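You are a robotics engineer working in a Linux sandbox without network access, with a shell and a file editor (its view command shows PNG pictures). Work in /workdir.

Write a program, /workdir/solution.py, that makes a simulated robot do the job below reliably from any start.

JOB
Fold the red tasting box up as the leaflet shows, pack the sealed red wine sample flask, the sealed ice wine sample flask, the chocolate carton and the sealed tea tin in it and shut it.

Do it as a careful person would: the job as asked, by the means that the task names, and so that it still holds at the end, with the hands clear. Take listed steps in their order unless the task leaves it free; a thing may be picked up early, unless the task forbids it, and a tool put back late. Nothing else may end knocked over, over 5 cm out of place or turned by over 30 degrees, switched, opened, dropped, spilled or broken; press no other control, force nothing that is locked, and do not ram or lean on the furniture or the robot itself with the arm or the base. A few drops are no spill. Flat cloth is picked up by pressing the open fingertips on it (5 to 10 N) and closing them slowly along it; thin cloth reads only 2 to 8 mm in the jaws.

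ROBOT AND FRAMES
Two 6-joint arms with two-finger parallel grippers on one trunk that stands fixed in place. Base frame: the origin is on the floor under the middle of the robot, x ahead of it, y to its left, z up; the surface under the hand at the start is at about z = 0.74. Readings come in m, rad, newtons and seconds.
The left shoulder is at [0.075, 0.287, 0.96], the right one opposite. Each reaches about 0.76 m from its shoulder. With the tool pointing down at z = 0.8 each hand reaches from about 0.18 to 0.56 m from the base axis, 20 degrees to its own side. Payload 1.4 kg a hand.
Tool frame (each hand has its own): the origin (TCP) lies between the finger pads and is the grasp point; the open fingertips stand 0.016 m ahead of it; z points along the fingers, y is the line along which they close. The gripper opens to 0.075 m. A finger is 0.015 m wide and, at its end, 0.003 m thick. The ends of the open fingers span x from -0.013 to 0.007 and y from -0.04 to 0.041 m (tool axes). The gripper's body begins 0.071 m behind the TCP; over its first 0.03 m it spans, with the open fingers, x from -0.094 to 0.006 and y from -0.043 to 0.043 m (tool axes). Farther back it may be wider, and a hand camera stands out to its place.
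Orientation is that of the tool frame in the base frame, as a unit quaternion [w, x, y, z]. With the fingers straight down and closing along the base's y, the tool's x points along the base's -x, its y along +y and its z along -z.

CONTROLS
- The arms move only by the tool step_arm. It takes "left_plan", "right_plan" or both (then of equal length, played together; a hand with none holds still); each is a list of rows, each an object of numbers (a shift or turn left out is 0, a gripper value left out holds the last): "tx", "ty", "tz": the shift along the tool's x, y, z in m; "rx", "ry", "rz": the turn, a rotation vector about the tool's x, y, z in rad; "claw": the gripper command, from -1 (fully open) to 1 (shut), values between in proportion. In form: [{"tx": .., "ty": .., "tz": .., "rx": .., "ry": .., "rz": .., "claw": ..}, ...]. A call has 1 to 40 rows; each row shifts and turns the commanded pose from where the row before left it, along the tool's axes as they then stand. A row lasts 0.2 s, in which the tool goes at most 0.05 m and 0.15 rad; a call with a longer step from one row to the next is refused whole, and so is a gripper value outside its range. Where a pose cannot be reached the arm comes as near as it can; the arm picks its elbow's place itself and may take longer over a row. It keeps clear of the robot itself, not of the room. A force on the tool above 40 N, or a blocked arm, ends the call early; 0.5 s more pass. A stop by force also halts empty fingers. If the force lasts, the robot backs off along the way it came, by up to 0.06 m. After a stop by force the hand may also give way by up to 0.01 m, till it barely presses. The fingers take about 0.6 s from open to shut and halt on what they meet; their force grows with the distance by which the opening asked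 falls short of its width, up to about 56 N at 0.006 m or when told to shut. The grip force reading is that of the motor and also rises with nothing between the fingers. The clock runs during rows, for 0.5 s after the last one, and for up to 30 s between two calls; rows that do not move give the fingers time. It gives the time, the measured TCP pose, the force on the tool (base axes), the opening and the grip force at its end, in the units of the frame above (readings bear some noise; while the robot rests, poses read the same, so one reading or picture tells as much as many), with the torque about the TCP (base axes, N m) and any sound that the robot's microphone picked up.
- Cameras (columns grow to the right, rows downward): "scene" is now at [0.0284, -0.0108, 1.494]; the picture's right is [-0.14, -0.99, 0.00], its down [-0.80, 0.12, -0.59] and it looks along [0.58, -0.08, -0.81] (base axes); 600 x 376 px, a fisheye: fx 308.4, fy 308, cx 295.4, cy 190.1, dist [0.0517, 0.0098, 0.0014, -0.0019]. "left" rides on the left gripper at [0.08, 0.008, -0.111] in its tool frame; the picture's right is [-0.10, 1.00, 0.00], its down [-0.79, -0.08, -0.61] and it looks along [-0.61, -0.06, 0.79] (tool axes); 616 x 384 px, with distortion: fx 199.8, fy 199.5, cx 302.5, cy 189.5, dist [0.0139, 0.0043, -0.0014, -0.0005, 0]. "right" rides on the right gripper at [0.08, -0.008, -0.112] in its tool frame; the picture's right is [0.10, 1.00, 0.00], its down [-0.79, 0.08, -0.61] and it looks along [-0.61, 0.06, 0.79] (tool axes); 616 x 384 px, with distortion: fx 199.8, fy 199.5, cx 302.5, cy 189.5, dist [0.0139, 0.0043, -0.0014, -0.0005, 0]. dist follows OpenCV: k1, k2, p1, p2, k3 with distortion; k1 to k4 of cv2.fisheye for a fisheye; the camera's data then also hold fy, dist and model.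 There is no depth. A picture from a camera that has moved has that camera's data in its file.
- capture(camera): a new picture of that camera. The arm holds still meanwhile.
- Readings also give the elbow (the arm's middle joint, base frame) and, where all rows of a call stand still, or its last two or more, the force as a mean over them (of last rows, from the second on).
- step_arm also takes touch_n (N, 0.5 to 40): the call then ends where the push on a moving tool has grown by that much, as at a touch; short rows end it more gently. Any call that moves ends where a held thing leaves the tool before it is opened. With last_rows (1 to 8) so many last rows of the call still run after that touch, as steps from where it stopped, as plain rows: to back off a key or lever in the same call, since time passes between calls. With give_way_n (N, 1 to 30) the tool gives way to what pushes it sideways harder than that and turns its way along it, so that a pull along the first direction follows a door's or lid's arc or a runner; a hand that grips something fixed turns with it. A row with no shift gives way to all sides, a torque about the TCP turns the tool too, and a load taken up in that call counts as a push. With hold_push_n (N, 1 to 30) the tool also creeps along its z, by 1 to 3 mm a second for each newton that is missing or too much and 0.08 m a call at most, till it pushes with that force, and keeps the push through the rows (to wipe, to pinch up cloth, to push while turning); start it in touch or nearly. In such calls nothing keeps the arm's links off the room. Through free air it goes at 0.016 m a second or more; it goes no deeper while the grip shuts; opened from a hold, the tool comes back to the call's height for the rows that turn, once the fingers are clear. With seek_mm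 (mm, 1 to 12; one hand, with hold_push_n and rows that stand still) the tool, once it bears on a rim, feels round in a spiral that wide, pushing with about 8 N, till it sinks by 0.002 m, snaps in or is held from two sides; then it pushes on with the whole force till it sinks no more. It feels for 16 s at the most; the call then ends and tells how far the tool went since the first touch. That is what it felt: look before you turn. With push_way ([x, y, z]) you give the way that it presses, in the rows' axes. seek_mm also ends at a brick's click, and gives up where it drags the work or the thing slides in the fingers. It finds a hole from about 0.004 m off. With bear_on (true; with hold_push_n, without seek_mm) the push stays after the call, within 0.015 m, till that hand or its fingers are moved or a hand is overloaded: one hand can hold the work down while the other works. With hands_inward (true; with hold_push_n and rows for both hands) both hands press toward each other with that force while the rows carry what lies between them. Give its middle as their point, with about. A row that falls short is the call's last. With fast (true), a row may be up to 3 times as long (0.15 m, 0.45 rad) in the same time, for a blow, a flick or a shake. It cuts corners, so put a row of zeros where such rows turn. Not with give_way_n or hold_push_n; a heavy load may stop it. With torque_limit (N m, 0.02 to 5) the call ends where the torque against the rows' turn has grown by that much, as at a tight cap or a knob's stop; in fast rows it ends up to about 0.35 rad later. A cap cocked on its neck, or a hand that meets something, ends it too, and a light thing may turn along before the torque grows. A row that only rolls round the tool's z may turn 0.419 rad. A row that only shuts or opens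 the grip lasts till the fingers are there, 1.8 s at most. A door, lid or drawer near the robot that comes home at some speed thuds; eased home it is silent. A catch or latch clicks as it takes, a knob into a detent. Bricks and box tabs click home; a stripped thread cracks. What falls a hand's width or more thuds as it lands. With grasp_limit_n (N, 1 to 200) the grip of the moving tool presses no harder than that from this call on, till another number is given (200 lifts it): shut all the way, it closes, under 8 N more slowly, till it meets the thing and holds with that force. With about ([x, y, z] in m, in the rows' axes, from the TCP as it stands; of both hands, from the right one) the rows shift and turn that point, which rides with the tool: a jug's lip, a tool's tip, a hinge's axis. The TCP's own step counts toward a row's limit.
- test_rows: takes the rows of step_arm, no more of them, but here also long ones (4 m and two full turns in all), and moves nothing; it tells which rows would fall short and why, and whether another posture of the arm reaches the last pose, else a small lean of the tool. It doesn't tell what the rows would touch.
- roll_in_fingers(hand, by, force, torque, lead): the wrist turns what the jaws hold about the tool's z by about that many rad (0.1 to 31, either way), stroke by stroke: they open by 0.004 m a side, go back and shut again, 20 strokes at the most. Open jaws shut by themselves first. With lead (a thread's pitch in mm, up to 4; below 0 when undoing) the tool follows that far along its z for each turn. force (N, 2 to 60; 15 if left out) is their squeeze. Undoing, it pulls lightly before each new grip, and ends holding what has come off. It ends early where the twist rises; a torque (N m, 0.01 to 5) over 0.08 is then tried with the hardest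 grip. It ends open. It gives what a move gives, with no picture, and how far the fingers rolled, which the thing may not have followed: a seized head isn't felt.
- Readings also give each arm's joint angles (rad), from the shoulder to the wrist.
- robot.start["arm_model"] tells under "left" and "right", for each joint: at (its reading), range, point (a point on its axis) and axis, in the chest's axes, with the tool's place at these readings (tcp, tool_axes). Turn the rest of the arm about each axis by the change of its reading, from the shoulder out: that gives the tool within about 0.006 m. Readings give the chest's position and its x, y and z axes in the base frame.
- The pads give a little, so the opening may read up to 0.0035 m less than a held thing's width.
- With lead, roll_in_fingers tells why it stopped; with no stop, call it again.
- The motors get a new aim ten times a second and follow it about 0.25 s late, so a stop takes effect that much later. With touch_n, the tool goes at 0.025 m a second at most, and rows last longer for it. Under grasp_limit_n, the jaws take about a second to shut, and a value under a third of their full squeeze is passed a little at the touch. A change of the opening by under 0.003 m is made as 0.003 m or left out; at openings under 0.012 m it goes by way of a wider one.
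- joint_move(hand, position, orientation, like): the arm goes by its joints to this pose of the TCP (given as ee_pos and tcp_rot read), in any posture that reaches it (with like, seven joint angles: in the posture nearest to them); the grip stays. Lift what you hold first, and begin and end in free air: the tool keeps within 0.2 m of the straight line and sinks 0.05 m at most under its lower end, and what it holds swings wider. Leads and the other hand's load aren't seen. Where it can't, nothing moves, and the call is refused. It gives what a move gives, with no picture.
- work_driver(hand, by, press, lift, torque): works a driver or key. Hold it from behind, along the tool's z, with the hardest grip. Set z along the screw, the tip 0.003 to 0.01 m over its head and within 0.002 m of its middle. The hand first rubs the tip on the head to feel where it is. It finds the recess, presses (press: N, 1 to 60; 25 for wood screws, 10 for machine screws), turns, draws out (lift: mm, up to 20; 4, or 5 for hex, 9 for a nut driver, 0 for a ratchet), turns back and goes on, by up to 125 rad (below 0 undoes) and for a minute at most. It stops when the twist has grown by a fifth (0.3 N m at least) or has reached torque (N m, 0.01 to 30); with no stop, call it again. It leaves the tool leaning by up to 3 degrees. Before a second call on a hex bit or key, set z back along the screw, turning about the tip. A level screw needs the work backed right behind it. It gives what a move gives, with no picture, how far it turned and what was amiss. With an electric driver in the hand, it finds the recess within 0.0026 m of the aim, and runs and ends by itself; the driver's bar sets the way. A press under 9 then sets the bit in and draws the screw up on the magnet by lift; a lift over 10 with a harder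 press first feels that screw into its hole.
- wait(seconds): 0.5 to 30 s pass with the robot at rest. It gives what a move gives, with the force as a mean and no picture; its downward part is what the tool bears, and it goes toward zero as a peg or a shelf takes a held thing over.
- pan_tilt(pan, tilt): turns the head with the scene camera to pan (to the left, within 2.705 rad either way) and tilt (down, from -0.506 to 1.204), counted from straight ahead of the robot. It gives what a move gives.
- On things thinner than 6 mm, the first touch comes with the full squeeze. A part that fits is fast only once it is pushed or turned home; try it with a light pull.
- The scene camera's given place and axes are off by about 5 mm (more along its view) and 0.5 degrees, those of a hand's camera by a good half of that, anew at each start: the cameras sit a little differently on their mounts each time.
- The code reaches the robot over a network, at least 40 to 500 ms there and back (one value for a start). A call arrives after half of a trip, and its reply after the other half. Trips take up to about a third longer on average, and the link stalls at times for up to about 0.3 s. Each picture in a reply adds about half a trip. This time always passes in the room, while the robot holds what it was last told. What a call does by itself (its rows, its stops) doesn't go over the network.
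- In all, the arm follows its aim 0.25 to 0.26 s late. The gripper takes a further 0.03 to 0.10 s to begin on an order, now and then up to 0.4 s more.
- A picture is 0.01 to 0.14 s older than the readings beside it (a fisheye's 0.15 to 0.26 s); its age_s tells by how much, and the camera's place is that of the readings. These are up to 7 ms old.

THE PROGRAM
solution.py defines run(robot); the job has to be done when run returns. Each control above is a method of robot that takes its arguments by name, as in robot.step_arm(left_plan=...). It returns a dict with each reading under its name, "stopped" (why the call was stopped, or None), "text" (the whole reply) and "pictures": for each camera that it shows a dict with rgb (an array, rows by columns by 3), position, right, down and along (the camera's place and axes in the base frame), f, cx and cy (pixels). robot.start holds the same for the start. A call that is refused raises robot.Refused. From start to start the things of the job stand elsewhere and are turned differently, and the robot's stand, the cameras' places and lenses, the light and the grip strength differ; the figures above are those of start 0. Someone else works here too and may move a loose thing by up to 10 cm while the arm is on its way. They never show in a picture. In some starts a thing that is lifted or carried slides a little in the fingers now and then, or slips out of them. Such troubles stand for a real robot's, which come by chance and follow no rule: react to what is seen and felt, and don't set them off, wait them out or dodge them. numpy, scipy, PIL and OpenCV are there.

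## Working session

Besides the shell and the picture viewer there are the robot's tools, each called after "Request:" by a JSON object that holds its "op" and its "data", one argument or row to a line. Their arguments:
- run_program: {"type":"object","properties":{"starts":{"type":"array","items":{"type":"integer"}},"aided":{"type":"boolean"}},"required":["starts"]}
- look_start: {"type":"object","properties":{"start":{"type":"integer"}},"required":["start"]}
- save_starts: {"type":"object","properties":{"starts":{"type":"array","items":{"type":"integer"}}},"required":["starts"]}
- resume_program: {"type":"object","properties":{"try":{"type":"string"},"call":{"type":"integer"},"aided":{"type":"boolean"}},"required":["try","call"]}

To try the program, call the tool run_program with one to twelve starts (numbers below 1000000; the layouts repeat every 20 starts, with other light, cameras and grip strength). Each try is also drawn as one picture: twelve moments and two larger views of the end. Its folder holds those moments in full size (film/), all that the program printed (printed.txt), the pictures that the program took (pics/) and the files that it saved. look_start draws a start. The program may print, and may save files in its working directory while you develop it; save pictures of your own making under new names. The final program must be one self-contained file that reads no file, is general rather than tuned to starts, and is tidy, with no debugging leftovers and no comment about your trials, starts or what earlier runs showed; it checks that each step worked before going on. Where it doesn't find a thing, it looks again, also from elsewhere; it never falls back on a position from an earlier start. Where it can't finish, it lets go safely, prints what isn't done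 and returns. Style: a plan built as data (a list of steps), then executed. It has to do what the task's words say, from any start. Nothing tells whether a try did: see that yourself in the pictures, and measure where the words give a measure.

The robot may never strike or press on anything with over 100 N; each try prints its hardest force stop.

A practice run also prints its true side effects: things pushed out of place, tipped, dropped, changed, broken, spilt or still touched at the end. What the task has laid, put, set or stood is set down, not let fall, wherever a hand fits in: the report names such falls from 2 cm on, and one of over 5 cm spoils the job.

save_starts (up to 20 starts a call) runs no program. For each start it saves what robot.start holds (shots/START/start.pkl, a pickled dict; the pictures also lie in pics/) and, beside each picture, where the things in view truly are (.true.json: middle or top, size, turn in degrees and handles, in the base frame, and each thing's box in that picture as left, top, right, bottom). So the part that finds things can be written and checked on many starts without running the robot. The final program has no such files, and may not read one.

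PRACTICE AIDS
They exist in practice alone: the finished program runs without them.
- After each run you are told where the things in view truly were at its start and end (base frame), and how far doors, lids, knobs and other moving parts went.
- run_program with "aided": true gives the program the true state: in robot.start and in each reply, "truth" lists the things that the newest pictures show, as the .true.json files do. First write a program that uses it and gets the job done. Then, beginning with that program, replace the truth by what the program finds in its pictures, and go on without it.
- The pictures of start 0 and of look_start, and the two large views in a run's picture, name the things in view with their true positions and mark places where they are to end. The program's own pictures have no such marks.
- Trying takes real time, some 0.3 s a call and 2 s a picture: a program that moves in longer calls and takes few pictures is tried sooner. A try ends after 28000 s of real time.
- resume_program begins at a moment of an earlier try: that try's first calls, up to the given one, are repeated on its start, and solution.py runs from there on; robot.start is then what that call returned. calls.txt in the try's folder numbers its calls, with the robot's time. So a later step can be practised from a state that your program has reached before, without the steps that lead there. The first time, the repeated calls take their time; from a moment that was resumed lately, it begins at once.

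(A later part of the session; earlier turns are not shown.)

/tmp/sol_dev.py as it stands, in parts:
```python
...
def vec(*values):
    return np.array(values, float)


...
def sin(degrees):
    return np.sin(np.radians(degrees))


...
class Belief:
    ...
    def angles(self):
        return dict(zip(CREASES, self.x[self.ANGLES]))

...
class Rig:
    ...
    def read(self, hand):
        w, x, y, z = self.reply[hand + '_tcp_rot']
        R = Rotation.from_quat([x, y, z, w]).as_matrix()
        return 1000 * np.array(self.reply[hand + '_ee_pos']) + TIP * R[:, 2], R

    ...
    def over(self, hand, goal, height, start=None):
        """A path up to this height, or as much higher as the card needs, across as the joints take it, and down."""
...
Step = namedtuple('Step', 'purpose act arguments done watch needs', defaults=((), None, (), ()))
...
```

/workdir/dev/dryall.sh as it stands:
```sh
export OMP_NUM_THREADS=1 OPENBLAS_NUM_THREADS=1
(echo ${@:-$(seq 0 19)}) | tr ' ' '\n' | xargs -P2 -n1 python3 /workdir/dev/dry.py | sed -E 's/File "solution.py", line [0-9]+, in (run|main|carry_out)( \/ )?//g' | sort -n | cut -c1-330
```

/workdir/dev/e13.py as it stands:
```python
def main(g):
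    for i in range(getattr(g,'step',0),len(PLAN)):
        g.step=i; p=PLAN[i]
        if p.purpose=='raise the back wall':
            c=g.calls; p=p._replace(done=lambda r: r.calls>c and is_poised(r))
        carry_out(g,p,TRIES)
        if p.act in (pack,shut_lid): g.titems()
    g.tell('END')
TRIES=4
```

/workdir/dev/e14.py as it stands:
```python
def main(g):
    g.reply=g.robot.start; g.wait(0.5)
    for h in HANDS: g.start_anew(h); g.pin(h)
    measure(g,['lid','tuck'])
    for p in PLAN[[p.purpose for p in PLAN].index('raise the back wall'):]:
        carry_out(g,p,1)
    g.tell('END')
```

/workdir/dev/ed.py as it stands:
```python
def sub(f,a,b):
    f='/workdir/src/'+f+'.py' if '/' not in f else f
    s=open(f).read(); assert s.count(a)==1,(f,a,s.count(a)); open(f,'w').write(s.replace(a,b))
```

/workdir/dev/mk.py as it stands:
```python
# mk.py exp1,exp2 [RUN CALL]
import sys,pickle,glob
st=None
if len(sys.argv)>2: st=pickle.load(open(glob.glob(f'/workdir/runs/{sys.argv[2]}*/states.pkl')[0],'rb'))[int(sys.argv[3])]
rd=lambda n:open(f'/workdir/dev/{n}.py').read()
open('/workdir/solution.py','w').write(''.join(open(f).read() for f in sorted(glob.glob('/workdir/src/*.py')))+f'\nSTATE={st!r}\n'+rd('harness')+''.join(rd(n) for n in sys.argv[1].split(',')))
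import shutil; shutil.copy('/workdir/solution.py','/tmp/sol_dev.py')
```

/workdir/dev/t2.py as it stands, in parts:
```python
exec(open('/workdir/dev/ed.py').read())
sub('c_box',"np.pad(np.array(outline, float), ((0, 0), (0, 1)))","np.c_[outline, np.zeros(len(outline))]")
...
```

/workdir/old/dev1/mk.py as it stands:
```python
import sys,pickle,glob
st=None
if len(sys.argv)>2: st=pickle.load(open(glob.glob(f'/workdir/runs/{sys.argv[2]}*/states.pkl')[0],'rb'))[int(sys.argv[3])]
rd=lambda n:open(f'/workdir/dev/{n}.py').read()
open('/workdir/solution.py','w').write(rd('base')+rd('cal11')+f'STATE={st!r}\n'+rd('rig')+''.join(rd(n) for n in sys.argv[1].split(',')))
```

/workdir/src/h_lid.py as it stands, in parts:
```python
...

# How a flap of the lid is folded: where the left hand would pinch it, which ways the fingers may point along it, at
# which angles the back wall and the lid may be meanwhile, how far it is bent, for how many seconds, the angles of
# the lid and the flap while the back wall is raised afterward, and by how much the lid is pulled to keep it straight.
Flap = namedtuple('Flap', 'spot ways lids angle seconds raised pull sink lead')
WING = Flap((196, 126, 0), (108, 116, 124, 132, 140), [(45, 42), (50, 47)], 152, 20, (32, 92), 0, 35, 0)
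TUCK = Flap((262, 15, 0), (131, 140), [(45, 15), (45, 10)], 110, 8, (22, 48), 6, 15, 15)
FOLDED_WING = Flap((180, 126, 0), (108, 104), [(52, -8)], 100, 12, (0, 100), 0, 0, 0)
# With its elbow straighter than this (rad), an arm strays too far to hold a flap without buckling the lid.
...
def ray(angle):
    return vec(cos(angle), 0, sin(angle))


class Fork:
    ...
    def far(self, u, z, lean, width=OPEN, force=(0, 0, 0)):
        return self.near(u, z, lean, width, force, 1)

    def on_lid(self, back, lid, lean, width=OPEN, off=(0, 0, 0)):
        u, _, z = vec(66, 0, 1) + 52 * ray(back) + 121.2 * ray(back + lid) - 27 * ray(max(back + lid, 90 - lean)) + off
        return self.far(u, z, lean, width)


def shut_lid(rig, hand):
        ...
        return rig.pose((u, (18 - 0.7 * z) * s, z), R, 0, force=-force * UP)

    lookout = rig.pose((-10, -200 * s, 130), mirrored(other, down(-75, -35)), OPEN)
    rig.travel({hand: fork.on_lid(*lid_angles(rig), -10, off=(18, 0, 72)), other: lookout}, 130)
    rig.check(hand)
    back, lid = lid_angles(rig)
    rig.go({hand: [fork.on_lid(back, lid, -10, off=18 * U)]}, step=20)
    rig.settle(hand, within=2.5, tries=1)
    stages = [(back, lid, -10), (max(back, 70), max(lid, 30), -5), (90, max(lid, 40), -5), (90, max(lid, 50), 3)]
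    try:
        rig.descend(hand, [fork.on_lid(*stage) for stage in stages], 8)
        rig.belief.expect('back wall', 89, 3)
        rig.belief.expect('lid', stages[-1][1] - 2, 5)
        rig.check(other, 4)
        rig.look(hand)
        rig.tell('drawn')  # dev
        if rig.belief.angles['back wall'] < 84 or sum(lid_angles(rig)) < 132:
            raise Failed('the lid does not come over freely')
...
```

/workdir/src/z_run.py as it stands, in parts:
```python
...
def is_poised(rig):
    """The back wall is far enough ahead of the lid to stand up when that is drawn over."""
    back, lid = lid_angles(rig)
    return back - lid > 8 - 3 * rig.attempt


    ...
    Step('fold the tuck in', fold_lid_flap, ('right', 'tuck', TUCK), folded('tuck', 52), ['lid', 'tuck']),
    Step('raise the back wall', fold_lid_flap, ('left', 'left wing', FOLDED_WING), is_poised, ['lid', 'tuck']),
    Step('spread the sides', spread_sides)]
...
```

Request:
{"op": "resume_program", "data": {
  "try": "057_start133",
  "call": 469,
  "aided": true
}}

```text
start 133: the program ran to its end; ended at 1123 s after 52 calls; force stops 0; side effects: none; picture: runs/070_start133/film.png
truly, at the start (base frame, m): red tasting box middle [0.441, -0.067, 0.741], turned -57.0 degrees; sealed red wine sample flask middle [0.291, 0.151, 0.75], turned -84.0 degrees; red tasting box inside top [0.442, -0.066, 0.742], turned -57.0 degrees; sealed ice wine sample flask middle [0.463, 0.182, 0.75], turned -120.0 degrees; chocolate carton middle [0.388, -0.386, 0.75], turned -143.0 degrees; sealed tea tin middle [0.483, -0.329, 0.751], turned 63.0 degrees; red tasting box inner wall middle [0.318, -0.146, 0.741], turned to -0.0 degrees (shut 90.0, open 0.0); red tasting box wall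 top middle [0.341, -0.131, 0.741], turned to -0.0 degrees (shut 90.0, open 0.0); red tasting box front wall middle [0.365, -0.116, 0.741], turned to -0.0 degrees (shut 90.0, open 0.0); red tasting box right front ear middle [0.436, -0.227, 0.741], turned to -0.0 degrees (shut 90.0, open 0.0); red tasting box left front ear middle [0.293, -0.005, 0.741], turned to -0.0 degrees (shut 90.0, open 0.0); red tasting box left side middle [0.37, 0.044, 0.741], turned to 0.0 degrees (shut 90.0, open 0.0); red tasting box right side middle [0.513, -0.178, 0.741], turned to 0.0 degrees (shut 90.0, open 0.0); red tasting box left back ear middle [0.446, 0.093, 0.741], turned to 0.0 degrees (shut 90.0, open 0.0); red tasting box back wall middle [0.518, -0.018, 0.741], turned to -0.0 degrees (shut 90.0, open 0.0); red tasting box right back ear middle [0.588, -0.129, 0.741], turned to 0.0 degrees (shut 90.0, open 0.0)
truly, at the end (base frame, m): red tasting box middle [0.351, -0.003, 0.741], turned -98.0 degrees; sealed red wine sample flask middle [0.363, 0.067, 0.752], turned -100.0 degrees; red tasting box inside top [0.352, -0.003, 0.742], turned -98.0 degrees; sealed ice wine sample flask middle [0.358, 0.014, 0.752], turned -98.0 degrees; chocolate carton middle [0.325, -0.054, 0.752], turned -8.0 degrees; sealed tea tin middle [0.381, -0.051, 0.753], turned 55.0 degrees; red tasting box right lid wing middle [0.344, -0.105, 0.816], turned to 89.9 degrees (shut 90.0, open 0.0); red tasting box left lid wing middle [0.373, 0.098, 0.816], turned to 90.7 degrees (shut 90.0, open 0.0); red tasting box right side middle [0.336, -0.108, 0.767], turned to 89.6 degrees (shut 90.0, open 0.0); red tasting box left side middle [0.366, 0.102, 0.767], turned to 89.6 degrees (shut 90.0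, open 0.0); red tasting box right front ear middle [0.279, -0.07, 0.767], turned to 89.6 degrees (shut 90.0, open 0.0); red tasting box right back ear middle [0.402, -0.089, 0.767], turned to 89.3 degrees (shut 90.0, open 0.0); red tasting box lid flap middle [0.314, 0.003, 0.886], turned to -22.6 degrees (shut 90.0, open 0.0); red tasting box wall top middle [0.289, 0.006, 0.793], turned to 91.5 degrees (shut 90.0, open 0.0); red tasting box lid middle [0.373, -0.006, 0.83], turned to 59.2 degrees (shut 90.0, open 0.0); red tasting box front wall middle [0.287, 0.006, 0.767], turned to 89.5 degrees (shut 90.0, open 0.0)
truly, parts that move: red tasting box inner wall turns from 90 (shut) to 0 (open) degrees: -0 at the start, -0 to 87.7 on the way, 87.7 at the end; red tasting box wall top turns from 90 (shut) to 0 (open) degrees: -0 at the start, -0 to 91.5 on the way, 91.5 at the end; red tasting box front wall turns from 90 (shut) to 0 (open) degrees: -0 at the start, -0 to 89.5 on the way, 89.5 at the end; red tasting box right front ear turns from 90 (shut) to 0 (open) degrees: -0 at the start, -0 to 89.6 on the way, 89.6 at the end; red tasting box left front ear turns from 90 (shut) to 0 (open) degrees: -0 at the start, -0 to 89.6 on the way, 89.6 at the end; red tasting box left side turns from 90 (shut) to 0 (open) degrees: 0 at the start, 0 to 89.6 on the way, 89.6 at the end; red tasting box right side turns from 90 (shut) to 0 (open) degrees: 0 at the start, 0 to 89.6 on the way, 89.6 at the end; red tasting box left back ear turns from 90 (shut) to 0 (open) degrees: 0 at the start, 0 to 90 on the way, 89.3 at the end
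```

```bash
cd /workdir && cat runs/070_start133/out.txt | cut -c1-260 | grep -v OFF | sed -E 's/ (FW|IW|LFE|RFE|LS|RS|WT)=[0-9]+//g'
```

```text
#398 REVISED BW 38->30 L 24->36
#398 [lid,tuck] t=1008 est BW=30 L=34 LBE=88 LW=88 RBE=90 RW=88 T=63 B339,0,-3 | true LBE=88 LW=91 RBE=85 RW=90 B332,0,741,-4,0
== #398 raise the back wall 
left wing 108 (52, -8) 100.0 88
#400 fold_lid_flap r -25,-95,49 e 0,1,-2 F -2,0,10 w0 | L=33 LBE=88 LW=91 RBE=85 B332,1,741,-4,0
#403 fold_lid_flap l 115,103,93 e -2,0,0 F 0,0,0 w46 | L=33 LBE=88 LW=91 RBE=85 T=63 B332,1,741,-4,0
#404 fold_lid_flap l 115,103,93 e -2,0,0 F -1,0,0 w30 | L=33 LBE=88 LW=91 RBE=85 T=63 B332,1,741,-4,0
#405 pinch l 116,104,93 e -2,1,0 F -1,1,1 w1 | L=33 LBE=87 LW=88 RBE=85 T=63 B333,0,741,-4,0
#406 fold_lid_flap l 127,99,100 e 1,1,-3 F 1,-2,0 w1 | L=-4 LBE=87 LW=100 RBE=87 T=63 B332,1,741,-4,0
#408 fold_lid_flap l 127,101,100 e 2,1,-3 F 3,-1,-1 w1 | L=-3 LBE=87 LW=94 RBE=87 T=63 B332,1,741,-4,0
#409 fold_lid_flap l 48,99,118 e 0,1,1 F 1,1,1 w1 | L=6 LBE=89 LW=99 RBE=89 RW=90 T=63 B331,1,741,-3,0
#411 fold_lid_flap l 106,103,102 e -4,3,-1 F -3,2,0 w1 | L=23 LBE=88 LW=93 RBE=87 T=63 B331,1,741,-3,0
#412 fold_lid_flap l 78,97,132 e 0,-1,-2 F 1,-1,0 w24 | L=12 LBE=88 LW=91 RBE=86 B331,1,741,-3,0
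#416 REVISED T 63->24
#416 [lid,tuck] t=1059 est BW=32 L=14 LBE=88 LW=88 RBE=90 RW=88 T=62 B337,0,-3 | true LBE=88 LW=91 RBE=85 RW=90 B331,0,741,-4,0
== #416 spread the sides 
#419 spread_sides l -23,91,76 e -3,0,-4 F 0,0,0 w0 r -22,-91,77 e -2,0,-3 F 2,0,-1 w0 | BW=33 LBE=88 LW=91 RBE=85 B331,0,741,-3,0
== #419 shut the lid 
#422 shut_lid l 181,9,84 e 0,-1,3 F 1,-1,0 w75 | BW=31 L=11 LBE=88 LW=91 RBE=85 RW=90 T=63 B331,0,741,-3,0
#424 descend l -41,9,115 e 3,-1,0 F -2,1,0 w75 r -14,-200,130 e 0,0,0 F 0,1,0 w75 | BW=90 L=49 LW=91 RW=90 T=40 B330,0,741,-4,0
#426 look left FAILED
#426 [drawn] t=1087 est BW=91 L=48 LBE=88 LW=88 RBE=90 RW=88 T=63 B338,-1,-3 | true BW=90 L=49 LBE=90 LW=91 RW=90 T=40 B330,0,741,-4,0
#427 shut_lid r 87,12,12 e 3,1,2 F 2,1,1 w0 | BW=90 L=49 LBE=90 LW=91 RBE=90 RW=90 T=40 B330,0,741,-4,0
#429 shut_lid r 65,13,1 e 3,-4,-1 F 0,-2,11 w0 | BW=90 L=49 LBE=90 LW=91 RBE=90 T=41 B328,1,741,-4,0
#430 descend l -61,9,115 e -23,-1,5 F -3,-1,2 w50 r 65,13,1 e 3,-4,-1 F 1,-2,10 w0 | BW=90 L=65 LBE=90 LW=91 RBE=90 T=-20 B328,1,741,-4,0
#431 descend l -45,17,69 e -18,7,11 F -7,10,18 w54 r 65,13,1 e 3,-4,-1 F 3,-1,9 w0 | BW=88 L=96 LBE=90 LW=91 RBE=90 T=-69 B329,5,741,-8,0
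#432 shut_lid r -7,-199,129 e 1,1,-1 F 2,0,1 w75 | BW=88 L=96 LBE=90 LW=91 RW=90 T=-68 B340,-5,741,-6,0
#433 shut_lid l -30,11,197 e -3,1,-8 F 0,0,-1 w54 | L=59 LW=91 RBE=89 RW=90 T=-23 B351,-3,741,-8,0
#433 MISHAP something is in the way of the left hand
#434 let_go l -31,11,195 e -2,0,-1 F 0,0,0 w68 r -9,-199,127 e -1,-1,-2 F 0,0,0 w75 | L=59 LW=91 RBE=89 RW=90 T=-23 B351,-3,741,-8,0
#437 pinned l -32,12,195 e -2,1,-2 F 0,0,0 w68 r -9,-199,127 e -1,0,-2 F 0,0,0 w75 | L=59 LW=91 RBE=89 RW=90 T=-23 B351,-3,741,-8,0
#439 REVISED BW 48->60 L 28->60
#439 REVISED BW 83->84 L 38->54
#439 [lid,tuck,left wing,right wing] t=1117 est BW=84 L=58 LBE=88 LW=88 RBE=90 RW=88 T=61 B357,-3,-7 | true L=59 LW=91 RW=90 T=-23 B351,-3,741,-8,0
#443 REVISED T 61->0
#443 [lid,tuck,left wing,right wing] t=1122 est BW=85 L=58 LBE=88 LW=93 RBE=90 RW=89 T=-7 B356,-3,-7 | true L=59 LW=91 RBE=89 RW=90 T=-23 B351,-3,741,-8,0
#443 File "solution.py", line 2024, in run / File "solution.py", line 2032, in main / File "solution.py", line 1939, in carry_out <run_path>.Failed: 1 tries did not do it
```

```bash
cd /workdir && cat > /tmp/ed12.py <<'EOF'
exec(open('/workdir/dev/ed.py').read())
sub('h_lid','[(52, -8)], 100, 12, (0, 100), 0, 0, 0)','[(52, -2)], 100, 12, (2, 100), 0, 0, 0)')
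sub('h_lid','''        u, _, z = vec(66, 0, 1) + 52 * ray(back) + 121.2 * ray(back + lid) - 27 * ray(max(back + lid, 90 - lean)) + off
        return self.far(u, z, lean, width)
''','''        """The far finger behind the lid, as deep as leaves the tuck clear of the palm."""
        depth = min(27, 63 - 45 * sin(back + lid + self.rig.belief.angles['tuck']))
        crease = vec(66, 0, 1) + 52 * ray(back) + 121.2 * ray(back + lid)
        u, _, z = crease - depth * ray(max(back + lid, 90 - lean)) + off
        return self.far(u, z, lean, width)
''')
sub('h_lid','''    stages = [(back, lid, -10), (max(back, 70), max(lid, 30), -5), (90, max(lid, 40), -5), (90, max(lid, 50), 3)]
''','''    stages = [*np.linspace((back, lid, -10), (max(back, 70), max(lid, 30), -5), 4),
              (90, max(lid, 40), -5), (90, max(lid, 50), 3)]
''')
EOF
python3 /tmp/ed12.py; python3 dev/mk.py e14 058_start133 391
```

```text
(no output)
```

Request:
{"op": "resume_program", "data": {
  "try": "057_start133",
  "call": 469,
  "aided": true
}}

```text
start 133: the program ran to its end; ended at 1127 s after 48 calls; force stops 0; side effects: none; picture: runs/071_start133/film.png
truly, at the start (base frame, m): red tasting box middle [0.441, -0.067, 0.741], turned -57.0 degrees; sealed red wine sample flask middle [0.291, 0.151, 0.75], turned -84.0 degrees; red tasting box inside top [0.442, -0.066, 0.742], turned -57.0 degrees; sealed ice wine sample flask middle [0.463, 0.182, 0.75], turned -120.0 degrees; chocolate carton middle [0.388, -0.386, 0.75], turned -143.0 degrees; sealed tea tin middle [0.483, -0.329, 0.751], turned 63.0 degrees; red tasting box inner wall middle [0.318, -0.146, 0.741], turned to -0.0 degrees (shut 90.0, open 0.0); red tasting box wall top middle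 [0.341, -0.131, 0.741], turned to -0.0 degrees (shut 90.0, open 0.0); red tasting box front wall middle [0.365, -0.116, 0.741], turned to -0.0 degrees (shut 90.0, open 0.0); red tasting box right front ear middle [0.436, -0.227, 0.741], turned to -0.0 degrees (shut 90.0, open 0.0); red tasting box left front ear middle [0.293, -0.005, 0.741], turned to -0.0 degrees (shut 90.0, open 0.0); red tasting box left side middle [0.37, 0.044, 0.741], turned to 0.0 degrees (shut 90.0, open 0.0); red tasting box right side middle [0.513, -0.178, 0.741], turned to 0.0 degrees (shut 90.0, open 0.0); red tasting box left back ear middle [0.446, 0.093, 0.741], turned to 0.0 degrees (shut 90.0, open 0.0); red tasting box back wall middle [0.518, -0.018, 0.741], turned to -0.0 degrees (shut 90.0, open 0.0); red tasting box right back ear middle [0.588, -0.129, 0.741], turned to 0.0 degrees (shut 90.0, open 0.0)
truly, at the end (base frame, m): red tasting box left side middle [0.322, 0.107, 0.767], turned to 89.4 degrees (shut 90.0, open 0.0); red tasting box left lid wing middle [0.323, 0.103, 0.771], turned to 90.7 degrees (shut 90.0, open 0.0); red tasting box right side middle [0.313, -0.106, 0.767], turned to 89.4 degrees (shut 90.0, open 0.0); red tasting box right lid wing middle [0.314, -0.102, 0.771], turned to 89.9 degrees (shut 90.0, open 0.0); red tasting box left front ear middle [0.258, 0.08, 0.767], turned to 89.6 degrees (shut 90.0, open 0.0); red tasting box right front ear middle [0.251, -0.074, 0.767], turned to 89.6 degrees (shut 90.0, open 0.0); red tasting box lid middle [0.321, 0.001, 0.79], turned to 92.4 degrees (shut 90.0, open 0.0); red tasting box wall top middle [0.255, 0.003, 0.793], turned to 91.5 degrees (shut 90.0, open 0.0); red tasting box inner wall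 middle [0.258, 0.003, 0.767], turned to 87.7 degrees (shut 90.0, open 0.0); red tasting box lid flap middle [0.26, 0.003, 0.766], turned to 87.8 degrees (shut 90.0, open 0.0); red tasting box front wall middle [0.252, 0.003, 0.767], turned to 89.5 degrees (shut 90.0, open 0.0); red tasting box back wall middle [0.382, -0.002, 0.767], turned to 90.0 degrees (shut 90.0, open 0.0)
truly, parts that move: red tasting box inner wall turns from 90 (shut) to 0 (open) degrees: -0 at the start, -0 to 87.7 on the way, 87.7 at the end; red tasting box wall top turns from 90 (shut) to 0 (open) degrees: -0 at the start, -0 to 91.5 on the way, 91.5 at the end; red tasting box front wall turns from 90 (shut) to 0 (open) degrees: -0 at the start, -0 to 89.5 on the way, 89.5 at the end; red tasting box right front ear turns from 90 (shut) to 0 (open) degrees: -0 at the start, -0 to 89.6 on the way, 89.6 at the end; red tasting box left front ear turns from 90 (shut) to 0 (open) degrees: -0 at the start, -0 to 89.6 on the way, 89.6 at the end; red tasting box left side turns from 90 (shut) to 0 (open) degrees: 0 at the start, 0 to 89.4 on the way, 89.4 at the end; red tasting box right side turns from 90 (shut) to 0 (open) degrees: 0 at the start, 0 to 89.6 on the way, 89.4 at the end; red tasting box left back ear turns from 90 (shut) to 0 (open) degrees: 0 at the start, 0 to 90 on the way, 89.6 at the end
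```

```bash
cd /workdir && cat runs/071_start133/out.txt | cut -c1-260 | grep -v OFF | sed -E 's/ (FW|IW|LFE|RFE|LS|RS|WT)=[0-9]+//g' | tail -n +10
```

```text
#408 fold_lid_flap l 121,102,103 e 1,2,-2 F 4,-2,-1 w1 | L=2 LBE=87 LW=94 RBE=87 T=63 B332,1,741,-4,0
#409 fold_lid_flap l 46,99,117 e 0,1,1 F 1,0,1 w1 | L=8 LBE=89 LW=100 RBE=89 RW=90 T=63 B331,1,741,-3,0
#411 fold_lid_flap l 106,104,102 e -4,3,-1 F -2,2,-1 w1 | L=23 LBE=88 LW=93 RBE=86 T=63 B331,1,741,-3,0
#412 fold_lid_flap l 77,98,133 e 0,-1,-1 F 2,-2,-1 w24 | L=19 LBE=88 LW=91 RBE=86 B331,1,741,-3,0
#416 REVISED T 63->44
#416 [lid,tuck] t=1059 est BW=33 L=20 LBE=88 LW=88 RBE=90 RW=88 T=63 B337,1,-2 | true LBE=88 LW=91 RBE=86 RW=90 B331,0,741,-3,0
== #416 spread the sides 
#419 spread_sides l -22,90,76 e -2,-1,-4 F 0,0,0 w0 r -22,-91,77 e -2,0,-3 F 2,0,-2 w0 | LBE=88 LW=91 RBE=86 RW=90 B331,0,741,-3,0
== #419 shut the lid 
#422 shut_lid l 166,7,102 e -1,-3,4 F -2,0,0 w75 | BW=34 L=19 LBE=88 LW=91 RBE=86 RW=90 T=63 B331,0,741,-3,0
#424 descend l -40,9,116 e 3,-1,0 F 0,0,1 w75 r -15,-200,130 e 0,0,0 F 0,0,0 w75 | BW=90 L=49 LW=91 RW=90 T=56 B331,0,741,-3,0
#426 [drawn] t=1086 est BW=93 L=47 LBE=88 LW=88 RBE=90 RW=88 T=62 B338,-1,-3 | true BW=90 L=49 LBE=90 LW=91 RW=90 T=56 B331,0,741,-3,0
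#427 shut_lid r 86,12,10 e 2,1,0 F 0,0,0 w0 | BW=90 L=49 LBE=90 LW=91 RBE=90 RW=90 T=56 B331,0,741,-3,0
#429 shut_lid r 67,13,0 e 5,-3,-2 F -2,-1,10 w0 | BW=90 L=50 LBE=90 LW=91 RBE=90 T=56 B330,0,741,-3,0
#430 descend l -41,10,109 e -3,0,0 F -2,1,0 w50 r 67,13,1 e 5,-3,-1 F -2,-1,9 w0 | BW=90 L=61 LBE=90 LW=91 RBE=90 T=56 B329,0,741,-3,0
#431 descend l -30,12,59 e -3,2,0 F -4,2,2 w54 r 67,13,1 e 5,-3,-1 F 0,-2,9 w0 | BW=90 L=84 LBE=90 LW=91 RBE=90 T=106 B329,0,741,-3,0
#432 descend l -44,8,57 e 4,-2,2 F 2,-1,1 w75 r 67,13,1 e 5,-3,-1 F 0,-2,10 w0 | BW=90 L=92 LBE=90 LW=91 RBE=90 T=89 B317,1,741,-3,0
#434 shut_lid r -7,-198,130 e 4,1,0 F 0,-1,1 w74 | BW=90 L=92 LBE=90 LW=91 RW=90 T=88 B317,1,741,-3,0
#435 shut_lid l -52,11,199 e -3,1,-6 F 0,1,-1 w75 | L=92 LW=91 RBE=90 RW=90 T=88 B317,1,741,-3,0
#439 REVISED T 90->48
#439 REVISED LW 88->72
#439 [lid,tuck,left wing,right wing] t=1127 est BW=91 L=89 LBE=88 LW=82 RBE=90 RW=81 T=79 B324,0,-2 | true BW=90 L=92 LW=91 RW=90 T=88
#439 [END] t=1127 est BW=91 L=89 LBE=88 LW=82 RBE=90 RW=81 T=79 B324,0,-2 | true BW=90 L=92 LW=91 RW=90 T=88
```

```bash
cd /workdir; for d in runs/058_* runs/056_* runs/051_*; do grep -B3 -m1 '\[drawn\]' $d/out.txt | grep -E 'shut_lid|descend' | sed -E 's/ r -?[0-9]+,-?[0-9]+,[0-9]+ e [^|]*//; s/ F [-0-9,]* w[0-9]+//; s/ (FW|IW|LFE|RFE|LS|RS|WT|LBE|RBE|LW|RW)=[0-9]+//g; s/ B3.*//' | cut -d' ' -f3- | tr '\n' '>' | cut -c1-230; echo " $(basename $d)"; done
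```

```text
l 155,8,106 e 0,-2,2 | BW=36 L=24 T=64>l -39,8,117 e 5,-2,2| BW=90 L=48 T=64>
 058_start121
l 155,9,109 e 1,-1,4 | BW=37 L=25 T=60>l -41,10,116 e 3,0,0| BW=90 L=51 T=63>
 058_start133
l 166,8,103 e 3,-2,4 | BW=37 L=20 T=64>l -38,9,116 e 6,-1,1| BW=90 L=48 T=64>
 058_start134
l 155,6,113 e 2,-4,5 | BW=39 L=22 T=61>l -39,8,115 e 5,-2,0| BW=90 L=51 T=63>
 058_start153
l 152,8,107 e 2,-2,0 | BW=38 L=24 T=63>l -40,10,117 e 4,0,1| BW=90 L=48 T=63>
 056_start80
l 150,8,113 e 1,-2,4 | BW=42 L=19 T=63>l -37,8,117 e 7,-2,1| BW=90 L=46 T=63>
 056_start82
l 151,9,109 e 0,-1,2 | BW=40 L=21 T=64>l -37,10,116 e 6,0,0| BW=90 L=47 T=64>
 056_start83
l 143,8,110 e -3,-2,1 | BW=38 L=25 T=66>l -39,10,115 e 4,0,-1| BW=90 L=50 T=62>
 056_start93
l 162,10,102 e 1,0,3 | BW=34 L=24 T=63>l -39,9,116 e 5,-1,1| BW=90 L=48 T=63>
 051_start60
l 144,8,113 e 1,-2,2 | BW=42 L=22 T=62>l -38,10,117 e 6,0,1| BW=90 L=46 T=62>
 051_start65
l 146,7,111 e -2,-3,2 | BW=40 L=22 T=63>l -38,12,116 e 5,2,0| BW=90 L=48 T=60>
 051_start66
l 150,8,114 e 1,-2,4 | BW=43 L=19 T=62>l -38,9,116 e 6,-1,1| BW=90 L=47 T=62>
 051_start67
l 150,10,108 e 0,0,0 | BW=42 L=20 T=64>l -38,10,116 e 6,0,1| BW=90 L=48 T=63>
 051_start68
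 051_start69
l 146,8,114 e 1,-2,4 | BW=40 L=23 T=61>l -42,9,118 e 2,-1,2| BW=90 L=48 T=61>
 051_start71
l 151,8,111 e -1,-2,4 | BW=41 L=20 T=63>l -37,9,117 e 6,-1,1| BW=90 L=48 T=63>
 051_start74
l 153,8,111 e 1,-2,4 | BW=40 L=20 T=62>l -37,9,116 e 7,-1,0| BW=90 L=48 T=62>
 051_start75
l 147,7,109 e -1,-3,1 | BW=42 L=20 T=63>l -37,10,117 e 7,0,1| BW=90 L=46 T=63>
 051_start76
l 149,10,110 e 1,0,1 | BW=41 L=21 T=62>l -28,6,122 e 16,-4,7| BW=90 L=37 T=62>
 051_start77
l 149,10,113 e 1,0,4 | BW=42 L=21 T=63>l -37,8,116 e 6,-2,1| BW=90 L=48 T=63>
 051_start78
```

```bash
cd /workdir && cat > /tmp/ed13.py <<'EOF'
exec(open('/workdir/dev/ed.py').read())
sub('h_lid','min(27, 63 - 45','min(27, 55 - 45')
sub('h_lid','''# How a flap of the lid is folded: where the left hand would pinch it, which ways the fingers may point along it, at
# which angles the back wall and the lid may be meanwhile, how far it is bent, for how many seconds, the angles of
# the lid and the flap while the back wall is raised afterward, and by how much the lid is pulled to keep it straight.
''','''# How a flap of the lid is folded: where the left hand would pinch it, which ways the fingers may point along it, at
# which angles the back wall and the lid may be meanwhile, how far it is bent, for how many seconds, the angles of
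# the lid and the flap while the back wall is raised afterward, by how much the lid is pulled to keep it straight,
# how far the open fingers may push the lid down, and by what angle they then lead it nearer before they shut.
''')
sub('h_lid','''FOLDED_WING = Flap(''','''# A wing that is already folded serves as a handle to straighten the lid.
FOLDED_WING = Flap(''')
sub('z_run','''    """The back wall is far enough ahead of the lid to stand up when that is drawn over."""
''','''    """The back wall is far enough ahead of the lid for the wings to clear the back ears when that is drawn over."""
''')
sub('z_run',"Step('raise the back wall',","Step('straighten the lid',")
EOF
python3 /tmp/ed13.py; sed -i "s/raise the back wall/straighten the lid/" dev/e13.py dev/e14.py; python3 dev/mk.py e14 058_start133 391
```

```text
(no output)
```

Request:
{"op": "resume_program", "data": {
  "try": "057_start133",
  "call": 469,
  "aided": true
}}

```text
start 133: the program ran to its end; ended at 1127 s after 48 calls; force stops 0; side effects: none; picture: runs/072_start133/film.png
truly, at the start (base frame, m): red tasting box middle [0.441, -0.067, 0.741], turned -57.0 degrees; sealed red wine sample flask middle [0.291, 0.151, 0.75], turned -84.0 degrees; red tasting box inside top [0.442, -0.066, 0.742], turned -57.0 degrees; sealed ice wine sample flask middle [0.463, 0.182, 0.75], turned -120.0 degrees; chocolate carton middle [0.388, -0.386, 0.75], turned -143.0 degrees; sealed tea tin middle [0.483, -0.329, 0.751], turned 63.0 degrees; red tasting box inner wall middle [0.318, -0.146, 0.741], turned to -0.0 degrees (shut 90.0, open 0.0); red tasting box wall top middle [0.341, -0.131, 0.741], turned to -0.0 degrees (shut 90.0, open 0.0); red tasting box front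 wall middle [0.365, -0.116, 0.741], turned to -0.0 degrees (shut 90.0, open 0.0); red tasting box right front ear middle [0.436, -0.227, 0.741], turned to -0.0 degrees (shut 90.0, open 0.0); red tasting box left front ear middle [0.293, -0.005, 0.741], turned to -0.0 degrees (shut 90.0, open 0.0); red tasting box left side middle [0.37, 0.044, 0.741], turned to 0.0 degrees (shut 90.0, open 0.0); red tasting box right side middle [0.513, -0.178, 0.741], turned to 0.0 degrees (shut 90.0, open 0.0); red tasting box left back ear middle [0.446, 0.093, 0.741], turned to 0.0 degrees (shut 90.0, open 0.0); red tasting box back wall middle [0.518, -0.018, 0.741], turned to -0.0 degrees (shut 90.0, open 0.0); red tasting box right back ear middle [0.588, -0.129, 0.741], turned to 0.0 degrees (shut 90.0, open 0.0)
truly, at the end (base frame, m): red tasting box left side middle [0.324, 0.107, 0.767], turned to 89.4 degrees (shut 90.0, open 0.0); red tasting box left lid wing middle [0.325, 0.103, 0.771], turned to 90.7 degrees (shut 90.0, open 0.0); red tasting box right side middle [0.316, -0.105, 0.767], turned to 89.4 degrees (shut 90.0, open 0.0); red tasting box right lid wing middle [0.318, -0.101, 0.771], turned to 89.9 degrees (shut 90.0, open 0.0); red tasting box left front ear middle [0.261, 0.08, 0.767], turned to 89.6 degrees (shut 90.0, open 0.0); red tasting box right front ear middle [0.255, -0.074, 0.767], turned to 89.6 degrees (shut 90.0, open 0.0); red tasting box lid middle [0.324, 0.001, 0.79], turned to 92.5 degrees (shut 90.0, open 0.0); red tasting box wall top middle [0.258, 0.003, 0.793], turned to 91.5 degrees (shut 90.0, open 0.0); red tasting box inner wall middle [0.261, 0.003, 0.767], turned to 87.7 degrees (shut 90.0, open 0.0); red tasting box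 lid flap middle [0.263, 0.003, 0.766], turned to 87.7 degrees (shut 90.0, open 0.0); red tasting box front wall middle [0.255, 0.003, 0.767], turned to 89.5 degrees (shut 90.0, open 0.0); red tasting box back wall middle [0.385, -0.001, 0.767], turned to 89.9 degrees (shut 90.0, open 0.0)
truly, parts that move: red tasting box inner wall turns from 90 (shut) to 0 (open) degrees: -0 at the start, -0 to 87.7 on the way, 87.7 at the end; red tasting box wall top turns from 90 (shut) to 0 (open) degrees: -0 at the start, -0 to 91.5 on the way, 91.5 at the end; red tasting box front wall turns from 90 (shut) to 0 (open) degrees: -0 at the start, -0 to 89.5 on the way, 89.5 at the end; red tasting box right front ear turns from 90 (shut) to 0 (open) degrees: -0 at the start, -0 to 89.6 on the way, 89.6 at the end; red tasting box left front ear turns from 90 (shut) to 0 (open) degrees: -0 at the start, -0 to 89.6 on the way, 89.6 at the end; red tasting box left side turns from 90 (shut) to 0 (open) degrees: 0 at the start, 0 to 89.4 on the way, 89.4 at the end; red tasting box right side turns from 90 (shut) to 0 (open) degrees: 0 at the start, 0 to 89.6 on the way, 89.4 at the end; red tasting box left back ear turns from 90 (shut) to 0 (open) degrees: 0 at the start, 0 to 90 on the way, 89.6 at the end
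```

```bash
cd /workdir && cat runs/072_start133/out.txt | cut -c1-260 | grep -v OFF | sed -E 's/ (FW|IW|LFE|RFE|LS|RS|WT)=[0-9]+//g' | tail -n +14
```

```text
#416 REVISED T 63->48
#416 [lid,tuck] t=1059 est BW=33 L=21 LBE=88 LW=88 RBE=90 RW=88 T=63 B337,0,-3 | true LBE=88 LW=91 RBE=86 RW=90 B331,0,741,-4,0
== #416 spread the sides 
#419 spread_sides l -22,90,77 e -2,-1,-3 F 2,-1,-2 w0 r -22,-91,77 e -2,0,-3 F 0,0,-1 w0 | LBE=88 LW=91 RBE=86 RW=90 B331,0,741,-3,0
== #419 shut the lid 
#422 shut_lid l 162,7,110 e -2,-3,3 F -2,1,1 w75 | BW=34 L=20 LBE=88 LW=91 RBE=86 RW=90 T=63 B331,0,741,-3,0
#424 descend l -42,7,116 e 2,-3,0 F 2,-1,0 w75 r -15,-200,130 e 0,0,0 F 0,0,0 w75 | BW=90 L=50 LW=91 RW=90 T=63 B331,0,741,-3,0
#426 [drawn] t=1086 est BW=91 L=49 LBE=88 LW=88 RBE=90 RW=88 T=63 B338,-1,-3 | true BW=90 L=50 LBE=90 LW=91 RW=90 T=63 B331,0,741,-3,0
#427 shut_lid r 87,11,11 e 3,0,1 F -4,-2,0 w0 | BW=90 L=50 LBE=90 LW=91 RBE=90 RW=90 T=63 B331,0,741,-3,0
#429 shut_lid r 65,14,1 e 3,-3,-1 F 0,-2,10 w0 | BW=90 L=49 LBE=90 LW=91 RBE=90 T=63 B328,1,741,-4,0
#430 descend l -42,10,110 e -4,0,0 F -1,-1,1 w50 r 65,14,1 e 3,-3,-1 F 0,-2,10 w0 | BW=90 L=61 LBE=90 LW=91 RBE=90 T=63 B328,1,741,-4,0
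#431 descend l -31,12,59 e -4,2,1 F -3,2,3 w54 r 65,14,1 e 3,-3,-1 F 0,-2,9 w0 | BW=90 L=84 LBE=90 LW=91 RBE=90 T=106 B328,1,741,-4,0
#432 descend l -44,8,56 e 5,-2,2 F 1,0,3 w74 r 65,14,1 e 3,-3,-1 F 1,-1,9 w0 | BW=90 L=92 LBE=90 LW=91 RBE=90 T=89 B320,1,741,-2,0
#434 shut_lid r -10,-197,129 e 2,3,-1 F 2,1,0 w74 | BW=90 L=92 LBE=90 LW=91 RW=90 T=88 B320,1,741,-2,0
#435 shut_lid l -50,13,199 e -1,3,-6 F 0,0,-1 w74 | L=92 LW=91 RBE=90 RW=90 T=88 B320,1,741,-2,0
#439 REVISED T 90->60
#439 [lid,tuck,left wing,right wing] t=1127 est BW=91 L=89 LBE=88 LW=92 RBE=90 RW=92 T=79 B327,1,-1 | true BW=90 L=92 LW=91 RW=90 T=88
#439 [END] t=1127 est BW=91 L=89 LBE=88 LW=92 RBE=90 RW=92 T=79 B327,1,-1 | true BW=90 L=92 LW=91 RW=90 T=88
```

```bash
cd /workdir && cat > /tmp/ed14.py <<'EOF'
exec(open('/workdir/dev/ed.py').read())
sub('z_run','return back - lid > 8 - 3 * rig.attempt','return lid < back / 2 + 8 + 2 * rig.attempt')
EOF
python3 /tmp/ed14.py; python3 dev/mk.py e9; cat dev/e9.py; sh dev/dryall.sh 0 23 46 69 92 115 138 151
```

```text
def main(g):
    for i in range(getattr(g,'step',0),len(PLAN)):
        g.step=i
        if PLAN[i].purpose.startswith(STOP): break
        carry_out(g,PLAN[i],TRIES)
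        if PLAN[i].act in (pack,shut_lid): g.titems()
    g.tell('END')
STOP='xx'; TRIES=4
0  sim s 729
23  sim s 701
46  sim s 717
69  sim s 684
92  sim s 680
115  sim s 667
138  sim s 665
151  sim s 688
```

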